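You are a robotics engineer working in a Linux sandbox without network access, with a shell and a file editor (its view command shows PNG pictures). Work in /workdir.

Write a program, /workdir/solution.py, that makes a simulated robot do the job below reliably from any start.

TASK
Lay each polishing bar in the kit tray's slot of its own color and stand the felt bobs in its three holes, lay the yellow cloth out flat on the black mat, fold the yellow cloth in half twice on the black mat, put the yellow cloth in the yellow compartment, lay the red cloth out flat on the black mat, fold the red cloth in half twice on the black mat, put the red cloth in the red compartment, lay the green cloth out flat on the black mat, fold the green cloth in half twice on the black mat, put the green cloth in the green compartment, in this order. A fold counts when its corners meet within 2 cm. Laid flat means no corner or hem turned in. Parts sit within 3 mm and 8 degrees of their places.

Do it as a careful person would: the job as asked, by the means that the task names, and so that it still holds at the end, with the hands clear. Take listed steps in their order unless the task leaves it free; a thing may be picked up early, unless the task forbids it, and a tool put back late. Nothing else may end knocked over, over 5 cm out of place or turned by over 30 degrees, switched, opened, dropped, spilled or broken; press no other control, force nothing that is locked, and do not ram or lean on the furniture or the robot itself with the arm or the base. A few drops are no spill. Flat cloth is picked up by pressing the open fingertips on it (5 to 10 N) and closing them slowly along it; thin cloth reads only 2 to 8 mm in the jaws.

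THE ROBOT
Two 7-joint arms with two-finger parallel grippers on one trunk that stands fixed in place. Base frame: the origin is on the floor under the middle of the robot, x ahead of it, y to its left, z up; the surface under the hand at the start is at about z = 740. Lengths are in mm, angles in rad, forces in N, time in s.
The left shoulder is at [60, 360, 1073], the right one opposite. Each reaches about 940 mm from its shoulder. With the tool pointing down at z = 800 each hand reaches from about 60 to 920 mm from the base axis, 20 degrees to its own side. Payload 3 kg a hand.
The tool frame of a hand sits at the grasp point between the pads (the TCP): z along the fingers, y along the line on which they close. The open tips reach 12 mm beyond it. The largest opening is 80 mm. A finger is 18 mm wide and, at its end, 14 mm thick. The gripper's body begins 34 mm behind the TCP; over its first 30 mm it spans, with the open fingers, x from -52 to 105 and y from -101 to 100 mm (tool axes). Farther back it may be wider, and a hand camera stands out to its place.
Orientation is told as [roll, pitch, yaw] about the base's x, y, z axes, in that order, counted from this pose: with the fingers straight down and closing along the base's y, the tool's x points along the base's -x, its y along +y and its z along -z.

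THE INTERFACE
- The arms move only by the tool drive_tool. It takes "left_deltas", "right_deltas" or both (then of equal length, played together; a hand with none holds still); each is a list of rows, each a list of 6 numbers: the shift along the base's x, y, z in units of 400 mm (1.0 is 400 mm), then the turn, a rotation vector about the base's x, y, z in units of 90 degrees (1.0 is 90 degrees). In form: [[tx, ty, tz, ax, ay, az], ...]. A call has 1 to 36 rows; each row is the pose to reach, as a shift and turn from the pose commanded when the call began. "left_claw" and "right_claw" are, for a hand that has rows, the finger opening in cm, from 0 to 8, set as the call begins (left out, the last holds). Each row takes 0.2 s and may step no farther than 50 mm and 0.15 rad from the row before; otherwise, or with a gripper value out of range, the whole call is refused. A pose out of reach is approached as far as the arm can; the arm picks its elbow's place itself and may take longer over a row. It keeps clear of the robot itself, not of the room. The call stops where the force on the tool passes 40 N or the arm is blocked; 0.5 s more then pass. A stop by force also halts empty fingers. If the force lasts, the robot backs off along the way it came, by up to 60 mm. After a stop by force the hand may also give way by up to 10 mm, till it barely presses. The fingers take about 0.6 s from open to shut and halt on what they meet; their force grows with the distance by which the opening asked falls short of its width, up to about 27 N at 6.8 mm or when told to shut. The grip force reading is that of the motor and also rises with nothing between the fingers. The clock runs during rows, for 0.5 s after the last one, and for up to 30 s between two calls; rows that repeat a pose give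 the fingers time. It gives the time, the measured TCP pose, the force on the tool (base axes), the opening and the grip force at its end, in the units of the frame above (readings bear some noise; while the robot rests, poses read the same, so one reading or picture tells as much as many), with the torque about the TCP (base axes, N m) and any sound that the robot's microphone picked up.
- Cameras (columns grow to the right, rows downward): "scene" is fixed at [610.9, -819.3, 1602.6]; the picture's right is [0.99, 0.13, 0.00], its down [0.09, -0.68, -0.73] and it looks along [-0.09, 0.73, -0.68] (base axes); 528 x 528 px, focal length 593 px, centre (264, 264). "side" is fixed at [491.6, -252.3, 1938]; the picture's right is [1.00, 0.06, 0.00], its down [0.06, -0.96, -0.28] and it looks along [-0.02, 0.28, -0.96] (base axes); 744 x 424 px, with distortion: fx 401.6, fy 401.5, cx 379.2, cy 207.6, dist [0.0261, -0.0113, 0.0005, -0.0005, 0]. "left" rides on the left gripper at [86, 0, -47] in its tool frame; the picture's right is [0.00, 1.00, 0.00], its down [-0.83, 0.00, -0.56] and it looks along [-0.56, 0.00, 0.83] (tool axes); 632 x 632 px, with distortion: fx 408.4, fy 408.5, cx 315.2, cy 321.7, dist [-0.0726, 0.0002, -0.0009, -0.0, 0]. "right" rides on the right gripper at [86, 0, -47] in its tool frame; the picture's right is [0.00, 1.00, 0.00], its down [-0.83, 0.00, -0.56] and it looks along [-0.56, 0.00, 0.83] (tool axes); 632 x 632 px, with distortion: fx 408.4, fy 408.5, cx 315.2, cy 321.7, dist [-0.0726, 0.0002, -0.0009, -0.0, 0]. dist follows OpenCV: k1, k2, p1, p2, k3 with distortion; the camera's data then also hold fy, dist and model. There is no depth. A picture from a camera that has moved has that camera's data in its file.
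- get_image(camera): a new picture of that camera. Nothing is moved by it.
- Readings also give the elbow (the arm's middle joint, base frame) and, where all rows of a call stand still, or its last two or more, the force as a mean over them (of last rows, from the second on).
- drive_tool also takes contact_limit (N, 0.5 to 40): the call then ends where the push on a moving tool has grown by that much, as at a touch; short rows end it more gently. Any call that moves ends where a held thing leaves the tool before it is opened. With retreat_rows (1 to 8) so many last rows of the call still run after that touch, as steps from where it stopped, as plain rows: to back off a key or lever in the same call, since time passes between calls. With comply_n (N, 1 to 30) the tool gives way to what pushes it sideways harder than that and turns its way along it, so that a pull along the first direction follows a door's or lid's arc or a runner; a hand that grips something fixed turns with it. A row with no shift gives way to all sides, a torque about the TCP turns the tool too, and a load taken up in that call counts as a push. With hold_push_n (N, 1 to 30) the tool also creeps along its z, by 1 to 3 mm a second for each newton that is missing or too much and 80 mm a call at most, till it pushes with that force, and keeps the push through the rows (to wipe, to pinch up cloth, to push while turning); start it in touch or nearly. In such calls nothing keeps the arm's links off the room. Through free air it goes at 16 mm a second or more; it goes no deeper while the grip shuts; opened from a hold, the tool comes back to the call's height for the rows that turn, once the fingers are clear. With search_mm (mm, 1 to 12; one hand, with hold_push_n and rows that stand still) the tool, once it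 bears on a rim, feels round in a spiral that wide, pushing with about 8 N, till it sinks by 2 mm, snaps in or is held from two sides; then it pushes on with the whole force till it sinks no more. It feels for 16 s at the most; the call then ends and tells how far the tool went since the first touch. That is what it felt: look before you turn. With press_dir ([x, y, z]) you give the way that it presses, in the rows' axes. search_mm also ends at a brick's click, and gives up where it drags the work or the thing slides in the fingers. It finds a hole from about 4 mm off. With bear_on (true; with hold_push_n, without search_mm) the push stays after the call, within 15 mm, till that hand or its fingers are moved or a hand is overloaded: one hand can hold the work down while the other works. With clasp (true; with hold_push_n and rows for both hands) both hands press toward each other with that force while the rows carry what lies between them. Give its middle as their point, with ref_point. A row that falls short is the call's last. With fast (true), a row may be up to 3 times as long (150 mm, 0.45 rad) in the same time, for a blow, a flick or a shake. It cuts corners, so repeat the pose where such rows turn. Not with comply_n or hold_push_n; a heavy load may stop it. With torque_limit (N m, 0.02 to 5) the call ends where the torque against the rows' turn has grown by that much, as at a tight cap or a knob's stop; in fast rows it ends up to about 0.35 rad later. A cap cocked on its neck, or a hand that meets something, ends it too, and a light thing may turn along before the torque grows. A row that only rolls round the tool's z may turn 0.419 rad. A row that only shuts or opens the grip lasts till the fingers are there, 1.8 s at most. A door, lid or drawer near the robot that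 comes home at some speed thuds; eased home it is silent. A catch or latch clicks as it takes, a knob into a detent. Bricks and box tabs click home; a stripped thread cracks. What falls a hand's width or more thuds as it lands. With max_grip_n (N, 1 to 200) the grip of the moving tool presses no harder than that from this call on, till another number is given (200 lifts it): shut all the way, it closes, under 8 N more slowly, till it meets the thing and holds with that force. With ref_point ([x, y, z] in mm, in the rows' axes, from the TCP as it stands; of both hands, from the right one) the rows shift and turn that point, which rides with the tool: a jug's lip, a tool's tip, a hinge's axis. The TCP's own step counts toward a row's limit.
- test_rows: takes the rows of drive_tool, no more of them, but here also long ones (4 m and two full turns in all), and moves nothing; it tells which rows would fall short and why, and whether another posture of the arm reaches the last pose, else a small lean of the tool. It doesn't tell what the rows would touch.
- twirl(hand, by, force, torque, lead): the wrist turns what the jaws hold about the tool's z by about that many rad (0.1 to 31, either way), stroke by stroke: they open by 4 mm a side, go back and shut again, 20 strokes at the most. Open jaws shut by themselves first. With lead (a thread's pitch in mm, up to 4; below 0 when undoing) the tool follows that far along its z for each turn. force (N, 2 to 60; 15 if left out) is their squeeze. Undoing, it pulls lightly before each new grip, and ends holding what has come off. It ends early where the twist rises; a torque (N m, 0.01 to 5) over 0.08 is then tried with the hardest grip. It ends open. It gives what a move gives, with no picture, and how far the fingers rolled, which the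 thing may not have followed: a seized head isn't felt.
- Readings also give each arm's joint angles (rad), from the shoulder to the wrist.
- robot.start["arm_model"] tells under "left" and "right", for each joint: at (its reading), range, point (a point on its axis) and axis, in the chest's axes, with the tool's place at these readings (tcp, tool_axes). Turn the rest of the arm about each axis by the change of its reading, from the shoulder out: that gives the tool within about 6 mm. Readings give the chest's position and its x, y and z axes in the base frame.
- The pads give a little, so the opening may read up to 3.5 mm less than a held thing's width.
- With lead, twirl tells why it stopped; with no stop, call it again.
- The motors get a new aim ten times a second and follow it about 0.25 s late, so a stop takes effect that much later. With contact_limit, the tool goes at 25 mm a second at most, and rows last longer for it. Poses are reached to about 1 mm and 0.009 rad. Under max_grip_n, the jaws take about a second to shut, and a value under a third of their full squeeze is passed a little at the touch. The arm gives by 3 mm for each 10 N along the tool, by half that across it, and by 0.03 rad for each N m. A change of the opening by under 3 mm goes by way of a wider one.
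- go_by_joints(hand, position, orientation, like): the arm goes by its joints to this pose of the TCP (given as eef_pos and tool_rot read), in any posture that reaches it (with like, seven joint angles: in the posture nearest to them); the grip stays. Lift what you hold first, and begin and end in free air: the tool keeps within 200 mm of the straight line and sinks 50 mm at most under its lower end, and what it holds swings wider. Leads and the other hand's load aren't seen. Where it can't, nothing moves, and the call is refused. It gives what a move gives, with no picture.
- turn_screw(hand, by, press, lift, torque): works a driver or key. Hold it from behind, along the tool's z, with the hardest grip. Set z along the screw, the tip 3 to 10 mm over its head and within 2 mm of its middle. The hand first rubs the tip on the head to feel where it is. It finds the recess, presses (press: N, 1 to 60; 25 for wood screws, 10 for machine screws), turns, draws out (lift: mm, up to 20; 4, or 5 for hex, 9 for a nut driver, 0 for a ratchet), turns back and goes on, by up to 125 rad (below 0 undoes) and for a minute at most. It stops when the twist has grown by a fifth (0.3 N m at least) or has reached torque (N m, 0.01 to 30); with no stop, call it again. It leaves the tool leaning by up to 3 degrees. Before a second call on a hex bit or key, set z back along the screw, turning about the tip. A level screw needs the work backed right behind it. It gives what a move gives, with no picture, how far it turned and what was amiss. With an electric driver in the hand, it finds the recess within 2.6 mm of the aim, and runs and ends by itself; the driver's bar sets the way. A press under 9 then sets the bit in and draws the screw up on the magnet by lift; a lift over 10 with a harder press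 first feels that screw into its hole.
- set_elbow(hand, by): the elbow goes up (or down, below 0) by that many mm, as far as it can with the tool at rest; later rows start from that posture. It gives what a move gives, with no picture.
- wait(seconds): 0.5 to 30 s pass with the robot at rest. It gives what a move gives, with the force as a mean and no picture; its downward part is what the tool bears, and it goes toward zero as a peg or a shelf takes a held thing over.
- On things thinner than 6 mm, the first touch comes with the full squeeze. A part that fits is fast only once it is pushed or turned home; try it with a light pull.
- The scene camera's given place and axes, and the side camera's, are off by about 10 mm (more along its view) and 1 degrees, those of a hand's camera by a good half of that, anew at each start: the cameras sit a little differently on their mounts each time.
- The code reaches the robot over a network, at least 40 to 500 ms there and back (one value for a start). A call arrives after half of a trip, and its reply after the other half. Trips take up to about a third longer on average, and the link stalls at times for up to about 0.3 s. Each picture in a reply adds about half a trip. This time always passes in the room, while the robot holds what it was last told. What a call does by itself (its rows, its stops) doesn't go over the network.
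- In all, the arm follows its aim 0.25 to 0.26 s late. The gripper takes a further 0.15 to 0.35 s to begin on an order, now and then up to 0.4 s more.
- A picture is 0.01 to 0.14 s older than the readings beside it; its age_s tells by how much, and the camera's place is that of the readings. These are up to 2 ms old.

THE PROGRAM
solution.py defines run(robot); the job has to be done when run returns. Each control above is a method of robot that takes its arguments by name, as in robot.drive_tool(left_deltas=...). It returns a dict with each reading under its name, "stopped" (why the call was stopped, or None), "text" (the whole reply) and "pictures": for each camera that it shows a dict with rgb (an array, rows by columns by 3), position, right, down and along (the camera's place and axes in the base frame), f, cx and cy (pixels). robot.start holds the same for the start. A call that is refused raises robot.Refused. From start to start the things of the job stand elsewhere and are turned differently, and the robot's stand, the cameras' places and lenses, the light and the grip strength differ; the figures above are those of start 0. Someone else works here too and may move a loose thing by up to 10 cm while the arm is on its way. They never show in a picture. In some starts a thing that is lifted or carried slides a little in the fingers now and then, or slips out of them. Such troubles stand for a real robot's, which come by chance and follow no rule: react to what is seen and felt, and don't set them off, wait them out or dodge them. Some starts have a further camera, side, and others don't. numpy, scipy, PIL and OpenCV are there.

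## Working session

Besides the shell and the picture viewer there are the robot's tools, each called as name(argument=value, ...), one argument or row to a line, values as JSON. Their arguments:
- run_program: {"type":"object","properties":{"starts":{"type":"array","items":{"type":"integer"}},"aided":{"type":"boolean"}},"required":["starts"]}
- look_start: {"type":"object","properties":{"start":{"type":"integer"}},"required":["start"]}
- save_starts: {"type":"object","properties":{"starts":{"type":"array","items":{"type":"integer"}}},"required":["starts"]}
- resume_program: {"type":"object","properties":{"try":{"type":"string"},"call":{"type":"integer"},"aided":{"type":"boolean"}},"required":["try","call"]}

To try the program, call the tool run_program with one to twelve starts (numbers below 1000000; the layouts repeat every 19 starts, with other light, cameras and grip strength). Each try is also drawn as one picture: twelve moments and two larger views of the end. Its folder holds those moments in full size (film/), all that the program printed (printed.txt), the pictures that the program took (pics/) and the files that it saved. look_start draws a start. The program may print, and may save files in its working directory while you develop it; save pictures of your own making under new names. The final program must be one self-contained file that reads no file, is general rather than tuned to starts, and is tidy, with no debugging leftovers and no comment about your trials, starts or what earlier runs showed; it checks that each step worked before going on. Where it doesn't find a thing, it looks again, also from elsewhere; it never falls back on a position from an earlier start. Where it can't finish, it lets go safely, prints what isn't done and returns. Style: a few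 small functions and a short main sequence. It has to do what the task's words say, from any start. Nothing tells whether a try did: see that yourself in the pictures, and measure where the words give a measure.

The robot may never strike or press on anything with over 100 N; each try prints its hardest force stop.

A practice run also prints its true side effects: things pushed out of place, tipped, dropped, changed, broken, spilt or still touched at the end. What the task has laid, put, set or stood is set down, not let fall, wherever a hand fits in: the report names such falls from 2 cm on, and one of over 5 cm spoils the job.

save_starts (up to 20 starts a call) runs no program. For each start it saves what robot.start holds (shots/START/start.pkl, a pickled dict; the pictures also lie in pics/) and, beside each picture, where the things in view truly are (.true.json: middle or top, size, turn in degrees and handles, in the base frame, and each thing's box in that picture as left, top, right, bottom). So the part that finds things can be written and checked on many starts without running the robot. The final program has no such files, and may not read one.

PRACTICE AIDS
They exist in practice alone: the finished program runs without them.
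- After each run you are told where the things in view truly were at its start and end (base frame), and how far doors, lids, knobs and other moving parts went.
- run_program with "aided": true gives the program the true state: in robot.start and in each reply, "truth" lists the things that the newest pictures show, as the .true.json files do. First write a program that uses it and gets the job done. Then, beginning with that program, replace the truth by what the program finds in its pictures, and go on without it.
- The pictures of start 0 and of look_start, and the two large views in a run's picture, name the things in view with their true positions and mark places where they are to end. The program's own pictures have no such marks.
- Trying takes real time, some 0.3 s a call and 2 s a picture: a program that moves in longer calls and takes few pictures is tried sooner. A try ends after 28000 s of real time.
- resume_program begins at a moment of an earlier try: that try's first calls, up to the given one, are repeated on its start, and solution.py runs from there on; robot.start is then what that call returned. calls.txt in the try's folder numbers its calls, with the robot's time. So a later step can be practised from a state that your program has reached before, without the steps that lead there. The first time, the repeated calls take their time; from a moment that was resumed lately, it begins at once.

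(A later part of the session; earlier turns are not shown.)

```bash
cd /workdir; wc -l src/*; cat src/e_fold.py
```

```text
  286 src/a_core.py
   93 src/b_mat.py
  314 src/c_parts.py
  426 src/d_spread.py
  193 src/e_fold.py
   77 src/f_steps.py
   11 src/z_main.py
 1400 total


# ---------------------------------------------------------------- folding and putting away

HALF_DROP = (CLOTH - PINCH) / 2  # each half hangs this deep from a pinch on the middle line
FOLD_YAW = PI / 4  # the first fold is laid this way, so that both arms reach the second
CLAMP = 52.0  # the jaws' opening before they close over a packet's crease
SKIM = 2.0  # the finger beyond the crease stands this much lower than the one on the packet
BORDER = 5.0  # a compartment's coloured border may seem to widen the cloth by this much
LEAN = 0.15  # the hands lean apart by this much to stand close together
BARE = 13.0  # so much of the lower layer has to show before the fingers can pinch it


def fold_once(rig, mat, colour, cloth):
    """Lift the cloth by the middles of its far and near hems and lay the two halves down as one."""
    across, points = heading(cloth.yaw(0)), {}
    for hand in HANDS:
        point, out = cloth.rim(sum(cloth.corners(SIDE[hand] * across)) / 2, SIDE[hand] * across)
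        points[hand] = point - (INSET - 1) * out + 2 * np.cross(UP, across)
    yaw = bearing(points["left"] - points["right"]) - PI / 2
    pinch(rig, {hand: (point, outward(hand, yaw, -0.1)) for hand, point in points.items()}, mat[2])
    ahead = lay(rig, mat - 66 * heading(FOLD_YAW), FOLD_YAW, 1, held_span(rig) - 2, HALF_DROP, 0.1, slack=12, lead=24)
    let_go(rig, HANDS, 22 * ahead)
    cloth = view_mat(rig, mat, colour)
    if not (cloth.fits(FOLD_YAW, (113, 130), (234, 261), 18) and cloth.lies_on(mat)):
        raise Trouble("the first fold is not neat")
    return cloth


def hem_insets(picture, rim, out, reach):
    """How far inside the outline the top layer's hem runs, at places on both sides of rim; 0 where none shows."""
    places, insets = np.arange(-reach, reach, 0.5), np.arange(40, 3.5, -0.25)
    light = picture.sample(rim + places[:, None, None] * np.cross(UP, out) - np.outer(insets, out)).max(axis=2)
    light = gaussian_filter1d(np.log(light + 5), 3, axis=0)
    sharp, broad = (-4 * gaussian_filter1d(light, blur, axis=1, order=1) for blur in (2.5, 12))
    edges = sharp - np.maximum(broad, 0) > 0.035
    return np.where(edges.any(axis=1), insets[edges.argmax(axis=1)] - 0.7, 0)


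def view_side(rig, hand, colour, side, out):
    """Where the cloth's outline passes near side, and how much of a lower layer shows there."""
    axes = outward(hand, bearing(out) - SIDE[hand] * PI / 2, -LEAN)
    travel(rig, hand, side + 100 * UP, axes, side[2] + 100, jaws=PINCH, rest=2)
    picture = rig.look(hand)
    cloth = see_cloth(picture, colour, side, 80)
    if not cloth:
        raise Trouble("the cloth is not on the mat")
    side, out = cloth.rim(side, out, 36)
    return side, np.percentile(hem_insets(picture, side, out, 38), 25)


def bare_lower_hem(rig, mat, colour, hem, out):
    """Push the upper layer back from the middle of the open side; gives where to pinch the lower one alone."""
    axes = outward("right", bearing(out) + PI / 2)
    for _ in range(5):
        hem, bare = view_side(rig, "right", colour, hem, out)
        log('BARED', 0, 0, float(bare))
        if bare > BARE:
            return hem + np.clip(17 - bare, 1, 3.5) * out
        touch(rig, {"right": (hem - (22 + bare) * out, axes)}, mat[2] + LAYER, PINCH + 12, 4)
        slide(rig, {"right": (hem - (22 + max(BARE + 4, bare + 7)) * out, axes)}, 4, 3)
        lift(rig, ["right"], 20)
    raise Trouble("the upper layer does not give way")


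def sags(rig, colour, out):
    """Whether a layer hangs loose under the right hand's fingers."""
    below = rig.tcp("right") - (TIP + np.arange(15, 25))[:, None, None] * UP + np.outer(np.arange(-5, 6), np.cross(UP, out))
    share = (coloured(rig.look("right").sample(below), colour) > 0).mean()
    log('UNDER', float(share))
    return share > 0.66


def see_packet(picture, colour, near):
    """The folded cloth round near, without the coloured border of a compartment."""
    plan = Plan(picture, near, 110)
    mask = coloured(plan.rgb, colour) > 0
    parts = patches(opened(mask, 21), 5000)
    if not parts:
        raise Trouble("the cloth is not where it was laid")
    return Cloth(plan, mask & grown(parts[0], 9))


def check_corners(rig, colour, cloth, limit):
    """Make sure by a close look at its hems that the corners of the twice folded cloth meet."""
    rig.go("right", *rig.viewpoint("right", cloth.middle - vec(40, 40, 0), 200, tool(PI / 4, 0.1)), rest=1)
    picture, ahead, left = rig.look("right"), heading(cloth.yaw(0)), heading(cloth.yaw(0) + PI / 2)
    close = see_packet(picture, colour, cloth.middle)
    rims = [close.rim(close.corners(-ahead)[0] + 30 * along, out, 22) for along, out in ((left, -ahead), (ahead, -left))]
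    gap = norm([np.percentile(hem_insets(picture, *rim, 15), 65) for rim in rims])
    log('GAP', gap)
    if gap > limit:
        raise Trouble(f"the corners are {gap:.0f} mm apart")


def view_packet(rig, mat, colour):
    """The twice folded cloth on the mat, if it is neat."""
    cloth = view_mat(rig, mat, colour)
    if not cloth.is_packet(0):
        raise Trouble("the second fold is not neat")
    check_corners(rig, colour, cloth, MEET)
    peek(rig, 'PACKET', cloth)
    return cloth


def fold_again(rig, mat, colour, cloth):
    """Lift the folded cloth by the middles of its crease and of its lower hem and lay the two halves down as one."""
    out = -heading(cloth.yaw(FOLD_YAW))
    hem, out = cloth.rim(sum(cloth.corners(out)) / 2 - 2 * np.cross(UP, out), out, 50)
    crease, yaw = cloth.rim(hem - CLOTH / 2 * out, -out, 40)[0], bearing(out) + PI / 2
    hem = bare_lower_hem(rig, mat, colour, at(hem, mat[2] + LAYER / 2), out)
    crease, _ = view_side(rig, "left", colour, crease - 12 * out, -out)
    holds = {"left": (crease + 3.5 * out, outward("left", yaw, -LEAN)), "right": (hem, outward("right", yaw))}
    pinch(rig, holds, mat[2] + LAYER / 2)
    rig.move({hand: [pose] for hand, pose in
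              pair(at(sum(map(rig.tcp, HANDS)) / 2, mat[2] + 64), yaw, held_span(rig), LEAN).items()}, step=15, rest=1)
    if sags(rig, colour, out):
        raise Trouble("the fingers missed the lower layer")
    ahead = lay(rig, mat + vec(-45, 12, 0), 0, 1, held_span(rig) + 1, HALF_DROP, LEAN, slack=8, lead=30,
                ending=((-18, 48), (14, 21)))
    let_go(rig, HANDS, 22 * ahead)
    return view_packet(rig, mat, colour)


def clamp_crease(rig, mat, cloth, opening):
    """Close the right hand over the packet's far crease: one finger stands still on top, the other skims the mat.

    Tells whether the layers lie smoothly between the jaws.
    """
    ahead, force = heading(cloth.yaw(0)), 11
    edge, out = cloth.rim(sum(cloth.corners(ahead)) / 2, ahead)

    def pose(gap):
        roll = spin(SKIM / (gap + 14) * np.cross(UP, out))
        return at(edge - (opening - 4 - gap / 2) * out, rig.tcp("right")[2]), roll @ outward("right", bearing(out))

    touch(rig, {"right": pose(opening)}, mat[2] + 1.5, opening, force)
    for gap in np.linspace(opening, 0, 8)[1:]:
        rig.follow({"right": [pose(max(gap, 4))]}, step=2.5, jaws=gap, hold_push_n=force)
    for _ in range(3):
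        rig.stay(["right"], jaws=0)
        lift(rig, ["right"], 2.5)
        log('CLAMP', rig.width('right'))
        if rig.width("right") < 7.5:
            return rig.width("right") > 1.5
        rig.stay(["right"], jaws=20)
    return False


def lay_packet(rig, tray, colour, opening):
    """Lift the clamped packet and lay it into its compartment, its hems trailing over the near wall."""
    lift(rig, ["right"], 25)
    floor, ahead = tray.floors[colour], heading(tray.yaw)
    depth = CLOTH / 2 - opening + np.interp(rig.width("right"), [3, 5.5], [17, 6])  # a thin hold is a shallow one
    way = [(floor + along * ahead + up * UP, spin(tilt * np.cross(UP, ahead)) @ outward("right", tray.yaw))
           for along, up, tilt in ((-102, depth + 95, 0.25), (-102, depth + 40, 0.25), (-72, depth + 22, 0.25),
                                   (depth - 98, 62, 0.2), (depth - 58, 24, 0))]
    rig.go("right", at(rig.tcp("right") - 40 * ahead, way[0][0][2]), way[-1][1], step=25, ease=True, rest=1)
    log('HANGW', rig.width('right'))
    if rig.width("right") < 0.7:
        raise Trouble("the cloth slipped out of the fingers")
    rig.go("right", *way[0], step=25, ease=True, rest=2)
    rig.move({"right": way[1:]}, step=15, ease=True)
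    let_go(rig, ["right"], 8 * ahead)


def check_compartment(rig, colour, slack=0.0):
    """Make sure that the cloth lies neatly folded in its compartment."""
    middle = rig.tray.floors[colour] + 4 * LAYER * UP
    travel(rig, "right", *rig.viewpoint("right", middle, 330, tool(0, 0.55)), jaws=80, rest=1)
    cloth = see_packet(rig.look("right"), colour, middle)
    log('STOWED %.3f' % cloth.share, *box_round(cloth.edge), cloth.middle - middle, slack)
    if norm(cloth.middle - middle) > 21 + slack or not cloth.is_packet(BORDER + slack):
        raise Trouble("the cloth does not lie neatly in its compartment")
    check_corners(rig, colour, cloth, MEET + slack)


def put_away(rig, mat, colour, cloth):
    tray = find_tray(rig, "right", mat)
    for opening in (CLAMP, CLAMP + 4):
        if clamp_crease(rig, mat, cloth, opening):
            lay_packet(rig, tray, colour, opening)
            return check_compartment(rig, colour)
        let_go(rig, ["right"], 15 * heading(cloth.yaw(0)))
        cloth = view_packet(rig, mat, colour)
    raise Trouble("the fingers get no hold of the folded cloth")


def pack_cloth(rig, mat, colour):
    cloth = lay_flat(rig, mat, colour)
    cloth = fold_once(rig, mat, colour, cloth)
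    cloth = fold_again(rig, mat, colour, cloth)
    put_away(rig, mat, colour, cloth)
```

```bash
cd /workdir; cat src/a_core.py src/f_steps.py src/z_main.py; cat build.sh; cat exp/e20.py; cat dev.py
```

```text
"""Pack a polishing kit: bars into slots, bobs into holes, three cloths spread, folded and put away."""
from collections import namedtuple
from itertools import combinations, product

import cv2
import numpy as np
from scipy.ndimage import gaussian_filter1d, map_coordinates
from scipy.optimize import least_squares
from scipy.signal import find_peaks
from scipy.spatial.distance import cdist
from scipy.spatial.transform import Rotation
from scipy.stats import siegelslopes

PI = np.pi
HANDS = ("left", "right")
SIDE = {"left": 1, "right": -1}
OTHER = {"left": "right", "right": "left"}
UP = np.array([0.0, 0.0, 1.0])
TIP = 12.0  # the fingertips reach this far beyond the TCP
COLOURS = {  # ranges of hue and saturation
    "white": (-120, 240, 0.0, 0.24), "blue": (200, 235, 0.3, 1.0), "brown": (11, 26, 0.35, 1.0),
    "yellow": (38.5, 66, 0.58, 1.0), "red": (-25, 10.5, 0.35, 1.0), "green": (100, 160, 0.22, 1.0),
}


class Trouble(Exception):
    """A step did not work."""


# ---------------------------------------------------------------- geometry

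def vec(*values):
    return np.array(values, float)


def at(point, z):
    return vec(point[0], point[1], z)


def norm(v):
    return float(np.linalg.norm(v))


def unit(v):
    return v / max(norm(v), 1e-9)


def heading(angle):
    return vec(np.cos(angle), np.sin(angle), 0)


def bearing(v):
    return float(np.arctan2(v[1], v[0]))


def wrap(angle, period=2 * PI, about=0.0):
    return (angle - about + period / 2) % period - period / 2 + about


def spin(rotvec):
    return Rotation.from_rotvec(rotvec).as_matrix()


def tool(yaw=0.0, pitch=0.0, roll=0.0):
    """Tool axes as columns; with no angles the fingers point down and close along y."""
    return Rotation.from_euler("xyz", [roll, pitch, yaw]).as_matrix() @ np.diag([-1.0, 1.0, -1.0])


def outward(hand, turn=0.0, pitch=0.0):
    """Tool axes with the camera on the hand's own side; pitch -pi/2 points it at the other hand."""
    return tool(-SIDE[hand] * PI / 2 + turn, pitch)


# ---------------------------------------------------------------- pictures

class Picture:
    """A hand camera's picture with its corrected pose and neutral colours."""

    def __init__(self, data, place, mount, gains):
        self.rgb = data["rgb"].astype(np.float32) * gains.astype(np.float32)
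        self.lens = np.array([[data["f"], 0, data["cx"]], [0, data.get("fy", data["f"]), data["cy"]], [0, 0, 1.0]])
        self.dist = np.array(data.get("dist", np.zeros(5)), float)
        axes = np.column_stack([data["right"], data["down"], data["along"]])
        self.given = place, Rotation.from_matrix(axes).as_matrix()
        self.remount(mount)

    def remount(self, mount):
        self.eye = self.given[0] + self.given[1] @ mount[:3]
        self.axes = self.given[1] @ spin(mount[3:])

    def project(self, points):
        local = (np.asarray(points, float) - self.eye) @ self.axes
        depth = np.maximum(local[..., 2], 1e-3)
        x, y = np.clip(local[..., 0] / depth, -1.5, 1.5), np.clip(local[..., 1] / depth, -1.5, 1.5)
        k1, k2, p1, p2, k3 = self.dist
        r2 = x * x + y * y
        radial = 1 + r2 * (k1 + r2 * (k2 + r2 * k3))
        u = x * radial + 2 * p1 * x * y + p2 * (r2 + 2 * x * x)
        v = y * radial + 2 * p2 * x * y + p1 * (r2 + 2 * y * y)
        return np.stack([u, v], -1) * np.diag(self.lens)[:2] + self.lens[:2, 2]

    def rays(self, pixels):
        flat = cv2.undistortPoints(np.asarray(pixels, float).reshape(-1, 1, 2), self.lens, self.dist)[:, 0]
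        rays = np.column_stack([flat, np.ones(len(flat))]) @ self.axes.T
        return rays / np.linalg.norm(rays, axis=1, keepdims=True)

    def on_plane(self, pixels, z):
        rays = self.rays(pixels)
        return self.eye + rays * ((z - self.eye[2]) / rays[:, 2])[:, None]

    def sees(self, points, margin=2):
        pixels = self.project(points)
        return np.all((pixels > margin) & (pixels < vec(*self.rgb.shape[1::-1]) - 1 - margin), axis=-1)

    def sample(self, points):
        """Colours at a grid of points; black where the picture does not reach."""
        pixels = self.project(points).astype(np.float32)
        return cv2.remap(self.rgb, pixels[..., 0], pixels[..., 1], cv2.INTER_LINEAR)


class Plan:
    """A picture redrawn as seen from above, for things at the height of middle; rows run along x."""

    def __init__(self, picture, middle, reach, cell=1.0):
        self.corner, self.cell = middle - vec(reach, reach, 0), cell
        steps = np.arange(0, 2 * reach, cell)
        self.points = self.corner + np.stack(np.meshgrid(steps, steps, [0.0], indexing="ij"), -1)[:, :, 0]
        self.rgb = picture.sample(self.points)
        self.seen = picture.sees(self.points)

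    def place(self, pixels):
        """Base coordinates of (column, row) pixels."""
        pixels = np.asarray(pixels, float)
        return self.corner + self.cell * np.stack([pixels[..., 1], pixels[..., 0], 0 * pixels[..., 0]], -1)


def coloured(rgb, colour):
    """Brightness where the picture has this colour, zero elsewhere."""
    hue, saturation, value = cv2.split(cv2.cvtColor(cv2.GaussianBlur(rgb, (0, 0), 0.8), cv2.COLOR_RGB2HSV))
    hue = wrap(hue, 360, 60)
    first, last, palest, deepest = COLOURS[colour]
    return value * ((first <= hue) & (hue <= last) & (palest <= saturation) & (saturation <= deepest) & (value > 14))


def patches(mask, least=20):
    """The connected parts of a mask, largest first."""
    count, labels, stats, _ = cv2.connectedComponentsWithStats(mask.astype(np.uint8))
    order = sorted(range(1, count), key=lambda i: -stats[i, cv2.CC_STAT_AREA])
    return [labels == i for i in order if stats[i, cv2.CC_STAT_AREA] >= least]


def outline(mask):
    contours, _ = cv2.findContours(mask.astype(np.uint8), cv2.RETR_EXTERNAL, cv2.CHAIN_APPROX_NONE)
    return max(contours, key=len)[:, 0].astype(float)


def grown(mask, size):
    return cv2.dilate(mask.astype(np.uint8), cv2.getStructuringElement(cv2.MORPH_ELLIPSE, (size | 1, size | 1))) > 0


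def opened(mask, size):
    return grown(~grown(~mask, size), size)


def box_round(points):
    """Middle, length, width and bearing of the smallest rectangle round points on a level."""
    (x, y), (a, b), degrees = cv2.minAreaRect(points[:, :2].astype(np.float32))
    return vec(x, y, points[0, 2]), max(a, b), min(a, b), wrap(np.radians(degrees + (a < b) * 90), PI)


def faces(plan, colour, length, width, slack):
    """Middle and bearing of each evenly lit face of this colour and size, brightest first."""
    light, found = coloured(plan.rgb, colour), []
    peaks = cv2.GaussianBlur(light, (0, 0), 2.5 / plan.cell)
    for _ in range(25):
        spot = np.unravel_index(peaks.argmax(), peaks.shape)
        if peaks[spot] < 45:
            break
        for share in (0.88, 0.8):
            labels = cv2.connectedComponents(opened(light > share * peaks[spot], 5).astype(np.uint8))[1]
            face = (labels == labels[spot]) & (labels > 0)
            if face.any():
                middle, long, short, yaw = box_round(plan.place(outline(face)))
                full = face.sum() * plan.cell ** 2 > 0.7 * long * short
                if full and max(abs(long - length), abs(short - width)) < slack:
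                    found.append((middle, yaw))
                    break
        face[spot] = True
        peaks[grown(face, int(12 / plan.cell))] = 0
    return found


def meeting(eyes, rays):
    """The point nearest to all the rays, and its greatest distance from one of them."""
    across = [np.eye(3) - np.outer(ray, ray) for ray in rays]
    point = np.linalg.lstsq(sum(across), sum(a @ eye for a, eye in zip(across, eyes)), rcond=None)[0]
    return point, max(norm(a @ (point - eye)) for a, eye in zip(across, eyes))


# ---------------------------------------------------------------- the robot

class Rig:
    """The robot, driven by poses in the base frame, with calibrated hand cameras."""

    def __init__(self, robot):
        self.robot, self.state = robot, robot.start
        self.mount = {hand: np.zeros(6) for hand in HANDS}
        self.gains = {hand: np.ones(3) for hand in HANDS}
        self.camera, self.tray = {}, None
        for hand in HANDS:
            data, axes = robot.start["pictures"][hand], self.axes(hand)
            self.camera[hand] = (data["position"] - self.tcp(hand)) @ axes, data["along"] @ axes

    def tcp(self, hand):
        return vec(*self.state[hand + "_eef_pos"])

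    def axes(self, hand):
        return tool(*self.state[hand + "_tool_rot"][::-1])

    def width(self, hand):
        return self.state[hand + "_width"]

    def look(self, hand):
        place = self.tcp(hand) + self.axes(hand) @ self.camera[hand][0]
        return Picture(self.robot.get_image(camera=hand)["pictures"][hand], place, self.mount[hand], self.gains[hand])

    def viewpoint(self, hand, target, distance, axes):
        """The tool pose from which the hand's camera looks at target."""
        place, along = self.camera[hand]
        return target - axes @ (place + distance * along), axes

    def drive(self, rows, jaws=None, **options):
        """One call with rows of (shift in mm, turn in rad); tells why it was stopped, if it was."""
        for hand, steps in rows.items():
            options[hand + "_deltas"] = (np.array(steps, float) / np.repeat([400, PI / 2], 3)).tolist()
            if jaws is not None:
                options[hand + "_claw"] = jaws / 10
        try:
            self.state = self.robot.drive_tool(**options)
        except self.robot.Refused as refusal:
            raise Trouble(f"a move was refused: {refusal}") from refusal
        return self.state["stopped"]

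    def stay(self, hands, rows=1, **options):
        return self.drive({hand: np.zeros((rows, 6)) for hand in hands}, **options)

    def follow(self, ways, step=45.0, ease=False, rest=0, **options):
        """Take each hand through its (point, axes) stations in step with the other; axes may be None."""
        paths = self.interpolate(ways, step, ease, rest)
        bases = {hand: (self.tcp(hand), self.axes(hand)) for hand in ways}
        for first in range(0, max(map(len, paths.values())), 36):
            parts = {hand: path[first:first + 36] for hand, path in paths.items()}
            rows = {hand: [[*(point - bases[hand][0]), *Rotation.from_matrix(axes @ bases[hand][1].T).as_rotvec()]
                           for point, axes in part] for hand, part in parts.items()}
            if self.drive(rows, **options):
                break
            bases = {hand: part[-1] for hand, part in parts.items()}
        return self.state["stopped"]

    def interpolate(self, ways, step, ease, rest):
        count, legs = max(map(len, ways.values())), {}
        for hand, way in ways.items():
            point, axes, legs[hand] = self.tcp(hand), self.axes(hand), []
            for goal, goal_axes in list(way) + [way[-1]] * (count - len(way)):
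                goal_axes = axes if goal_axes is None else goal_axes
                legs[hand].append((point, axes, goal - point, Rotation.from_matrix(goal_axes @ axes.T).as_rotvec()))
                point, axes = goal, goal_axes
        cost = np.max([[max(norm(leg[2]) / step, norm(leg[3]) / 0.14, 1e-6) for leg in legs[hand]] for hand in ways], 0)
        ticks = np.arange(int(np.ceil(cost.sum())) + 4 * ease)
        speed = np.minimum(np.minimum(ticks + 1, len(ticks) - ticks), 5 if ease else 1)
        progress = np.interp(np.cumsum(speed) / speed.sum() * cost.sum(), np.r_[0, np.cumsum(cost)], range(count + 1))
        paths = {hand: [] for hand in ways}
        for part in np.r_[progress, [count] * rest]:
            index = min(int(part), count - 1)
            for hand in ways:
                point, axes, shift, turn = legs[hand][index]
                paths[hand].append((point + (part - index) * shift, spin((part - index) * turn) @ axes))
        return paths

    def move(self, ways, **options):
        """Like follow, for free air: being stopped is trouble."""
        if self.follow(ways, **options):
            raise Trouble(self.state["stopped"])

    def go(self, hand, point, axes=None, **options):
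        self.move({hand: [(point, axes)]}, **options)


# ---------------------------------------------------------------- the job

Step = namedtuple("Step", "name action thing tries")


def free_hands(rig, mat):
    """Lay down on the mat whatever cloth the hands still hold, and bring both to rest."""
    holders = [hand for hand in HANDS if 0.6 < rig.width(hand) < 12 and rig.state[hand + "_grip_force"] > 4]
    lift(rig, HANDS, 15)
    for hand in HANDS:
        if hand not in holders:
            rig.stay([hand], jaws=50)
            park(rig, hand)
    if holders:
        height = max(mat[2] + 300, *(rig.tcp(hand)[2] for hand in holders))
        places = pair(mat, 0, 150 * (len(holders) - 1))
        rig.move({hand: [(at(rig.tcp(hand), height), None), (at(places[hand][0], height), outward(hand)),
                         (places[hand][0] + 45 * UP, None)] for hand in holders}, step=35, ease=True)
        let_go(rig, holders)
    for hand in HANDS:
        park(rig, hand)


def recover(rig, mat):
    for _ in range(3):
        try:
            return free_hands(rig, mat)
        except Trouble as trouble:
            print(f"clearing the hands: {trouble}")
            log('TROUBLE2', str(trouble)[:150])


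def works(rig, mat, name, action, *arguments):
    """Tell whether an action goes through; if it does not, say why and clear the hands."""
    try:
        action(*arguments)
        return True
    except (Trouble, ValueError) as trouble:
        print(f"{name}: {trouble}")
        log('TROUBLE', action.__name__, name.split()[-2], str(trouble)[:150])
        recover(rig, mat)
        return False


def next_step(rig, mat, done):
    """The number of the step that follows those done, or of an earlier one whose cloth has been upset since."""
    for number, step in enumerate(done[:-1]):
        if step.action is pack_cloth and not works(rig, mat, step.name, check_compartment, rig, step.thing, 4):
            return number
    return len(done)


def work_through(rig, mat, steps):
    """Take the steps in their order, each until it works; gives those that are left."""
    number, tries = 0, [step.tries for step in steps]
    while number < len(steps) and tries[number]:
        step = steps[number]
        tries[number] -= 1
        peek(rig, 'TRY', step)
        if works(rig, mat, step.name, step.action, rig, mat, step.thing):
            print(f"{step.name}: done")
            log('DONE', step.thing, True)
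            number = next_step(rig, mat, steps[:number + 1])
    recover(rig, mat)
    return steps[number:]


def set_up(rig):
    """The middle of the mat, once the cameras are calibrated on it, or None."""
    for _ in range(3):
        try:
            return calibrate(rig)
        except Trouble as trouble:
            print(f"looking at the mat: {trouble}")
    return None


def run(robot):
    steps = [Step(f"laying the {colour} bar", lay_bar, colour, 6) for colour in BAR_COLOURS]
    steps += [Step(f"standing bob {hole + 1}", stand_bob, hole, 6) for hole in range(3)]
    steps += [Step(f"packing the {colour} cloth", pack_cloth, colour, 20) for colour in CELLS]
    rig = Rig(robot)
    mat = set_up(rig)
    if mat is not None:
        steps = work_through(rig, mat, steps)
    print("not done: " + ", ".join(step.name for step in steps) if steps else "the kit is packed")
#!/bin/bash
# build.sh EXPERIMENT.py -> solution.py with dev helpers;  build.sh -> final
cd /workdir
if [ -z "$1" ]; then cat src/[a-z]_*.py | grep -v -E '^\s*(log|peek)\(' > solution.py; else cat src/[a-z]_*.py dev.py "$1" > solution.py; fi
python3 -m py_compile solution.py && wc -l solution.py
class Stop(BaseException): pass
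CAP=1400; NV=[0]
_dt=Spy.drive_tool
def _dt2(s,**kw):
    if s.last['t']>CAP: raise Stop()
    return _dt(s,**kw)
Spy.drive_tool=_dt2
def peek(rig,tag,x=None):
    global AIM,CLAMP_FORCE,SKIM
    if tag=='TRY' and x.action is pack_cloth:
        if rig.state['t']>CAP-230: raise Stop()
        NV[0]+=1; AIM=(1.5,3.5)[NV[0]//2%2]; SKIM,CLAMP_FORCE=((2.0,11),(1.75,15))[NV[0]%2]; log('VARIANT',x.thing,AIM,CLAMP_FORCE)
_su=set_up
def set_up(rig):
    mat=_su(rig); log('mat',mat); return mat
_run=run
def run(robot):
    robot=Spy(robot); w=which(robot)
    NV[0]=w; log('layout',w)
    try:
        if w not in (7,16,14,18):
            rig=Rig(robot); mat=set_up(rig); find_tray(rig,'right',mat)
            order=[('yellow','red','green','yellow'),('yellow','green','red','yellow'),('red','yellow','green','yellow')][w%3]
            work_through(rig,mat,[Step(f'the {c} cloth',pack_cloth,c,5) for c in order+order[1:]])
        else: _run(robot)
    except Stop: log('CAP')
    except Exception: log(traceback.format_exc())


# ---------------------------------------------------------------- DEV
import time, pickle, traceback
def log(*a):
    with open('log.txt','a') as f: print(*[str(np.round(x.astype(float),1).tolist()).replace(' ','') if isinstance(x,np.ndarray) else ('%.2f'%x if isinstance(x,float) else x) for x in a],file=f)
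class Spy:
    def __init__(s,robot):
        s._r=robot; s.start=robot.start; s.Refused=robot.Refused; s.last=robot.start; s.n=0; s.k=0; s.t0=time.time()
    def _who(s):
        return '/'.join(f.name for f in traceback.extract_stack()[:-2] if f.name not in('drive','follow','move','go','stay','look','wait','run','<module>','_run','<lambda>','<dictcomp>','<listcomp>','_dt2','attempt','works','work_through','pack_cloth','lay_flat') and f.filename==traceback.extract_stack()[-1].filename)[-48:]
    def drive_tool(s,**kw):
        L=s.last=s._r.drive_tool(**kw); hs=[h for h in HANDS if h+'_deltas' in kw]
        log('t%.0f'%L['t'],s._who(),'n%d'%len(kw[hs[0]+'_deltas']),*['%s%s F%s w%s g%.0f'%(h[0],str(np.round(L[h+'_eef_pos'],1).tolist()).replace(' ',''),str(np.round(L[h+'_wrist_force']).astype(int).tolist()).replace(' ',''),L[h+'_width'],L[h+'_grip_force'])+(' T%s'%str(np.round(100*np.array(L[h+'_ft_torque'])@tool(*L[h+'_tool_rot'][::-1])).astype(int).tolist()[:2]).replace(' ','') if 'hold_push_n' in kw else '') for h in hs],(L['stopped'] or '')[:100],*[l[:200] for l in L['text'].split('\n') if not l.startswith(('left_','right_','left j','right j','t:','chest','stopped','stops so'))])
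        return L
    def wait(s,**kw):
        s.last=s._r.wait(**kw); return s.last
    def test_rows(s,**kw):
        r=s._r.test_rows(**kw); log('test',r['text'][:200]); return r
    def get_image(s,camera):
        r=s._r.get_image(camera=camera); s.n+=1
        p=dict(r['pictures'][camera]); p['truth']=r.get('truth'); p['state']={k:v for k,v in s.last.items() if k not in('pictures','truth','text')}; p['cam']=camera; p['who']=s._who()
        p['rgb']=cv2.imencode('.png',p['rgb'])[1]
        if RIG and camera in HANDS: p['mount']=RIG[0].mount[camera]; p['gains']=RIG[0].gains[camera]; p['place']=RIG[0].camera[camera][0]
        pickle.dump(p,open('s%03d.pkl'%s.n,'wb')); log('  pic',s.n,camera,p['who'])
        return r
    def __getattr__(s,k): return getattr(s._r,k)
RIG=[]
_init=Rig.__init__
def _init2(self,robot):
    _init(self,robot); RIG[:]=[self]
Rig.__init__=_init2
def seed(robot):
    return int(abs(robot.start['left_eef_pos'][0])*10)
def which(robot):
    return min(IDS,key=lambda s:abs(IDS[s]-robot.start['left_eef_pos'][0]))
IDS={0: 564.2, 1: 460.8, 2: 507.4, 3: 591.9, 4: 500.1, 5: 537.1, 6: 498.7, 7: 587.8, 8: 592.0, 9: 498.0, 10: 444.6, 11: 512.4, 12: 453.9, 13: 481.7, 14: 437.4, 15: 452.8, 16: 461.4, 17: 487.4, 18: 426.4}

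def truth(rig,name):
    T=[t for t in rig.robot.last.get('truth') or [] if name in t['name'] and 'centre' in t]
    return ' '.join('%s%s/%s/%s'%(t['name'][:2],[int(x) for x in t['centre']],int(t.get('yaw',0)),t.get('tilt')) for t in T).replace(', ',',')
def peek(rig,tag,cloth=None):
    if tag in('HELD','RESULT'):
        h='left' if rig.tcp('left')[2]<rig.tcp('right')[2] else 'right'
        if rig.robot.start.get('truth') is not None:
            r=rig.robot.get_image(camera=h); rig.robot.last=dict(rig.robot.last,truth=r.get('truth')); log(tag,rig.tcp(h),truth(rig,'polishing bar' if h=='left' else 'bob'))
    if tag=='Q':
        lift(rig,HANDS,35); rig.look('right')
    if tag=='PACKET':
        for c,t in zip(cloth.corners(vec(-1,0,0))[::-1][:1],(-PI/4,)):
            rig.go('right',*rig.viewpoint('right',c+vec(10,25,0),175,outward('right',t,-.1)),jaws=80,rest=1); rig.look('right')
```

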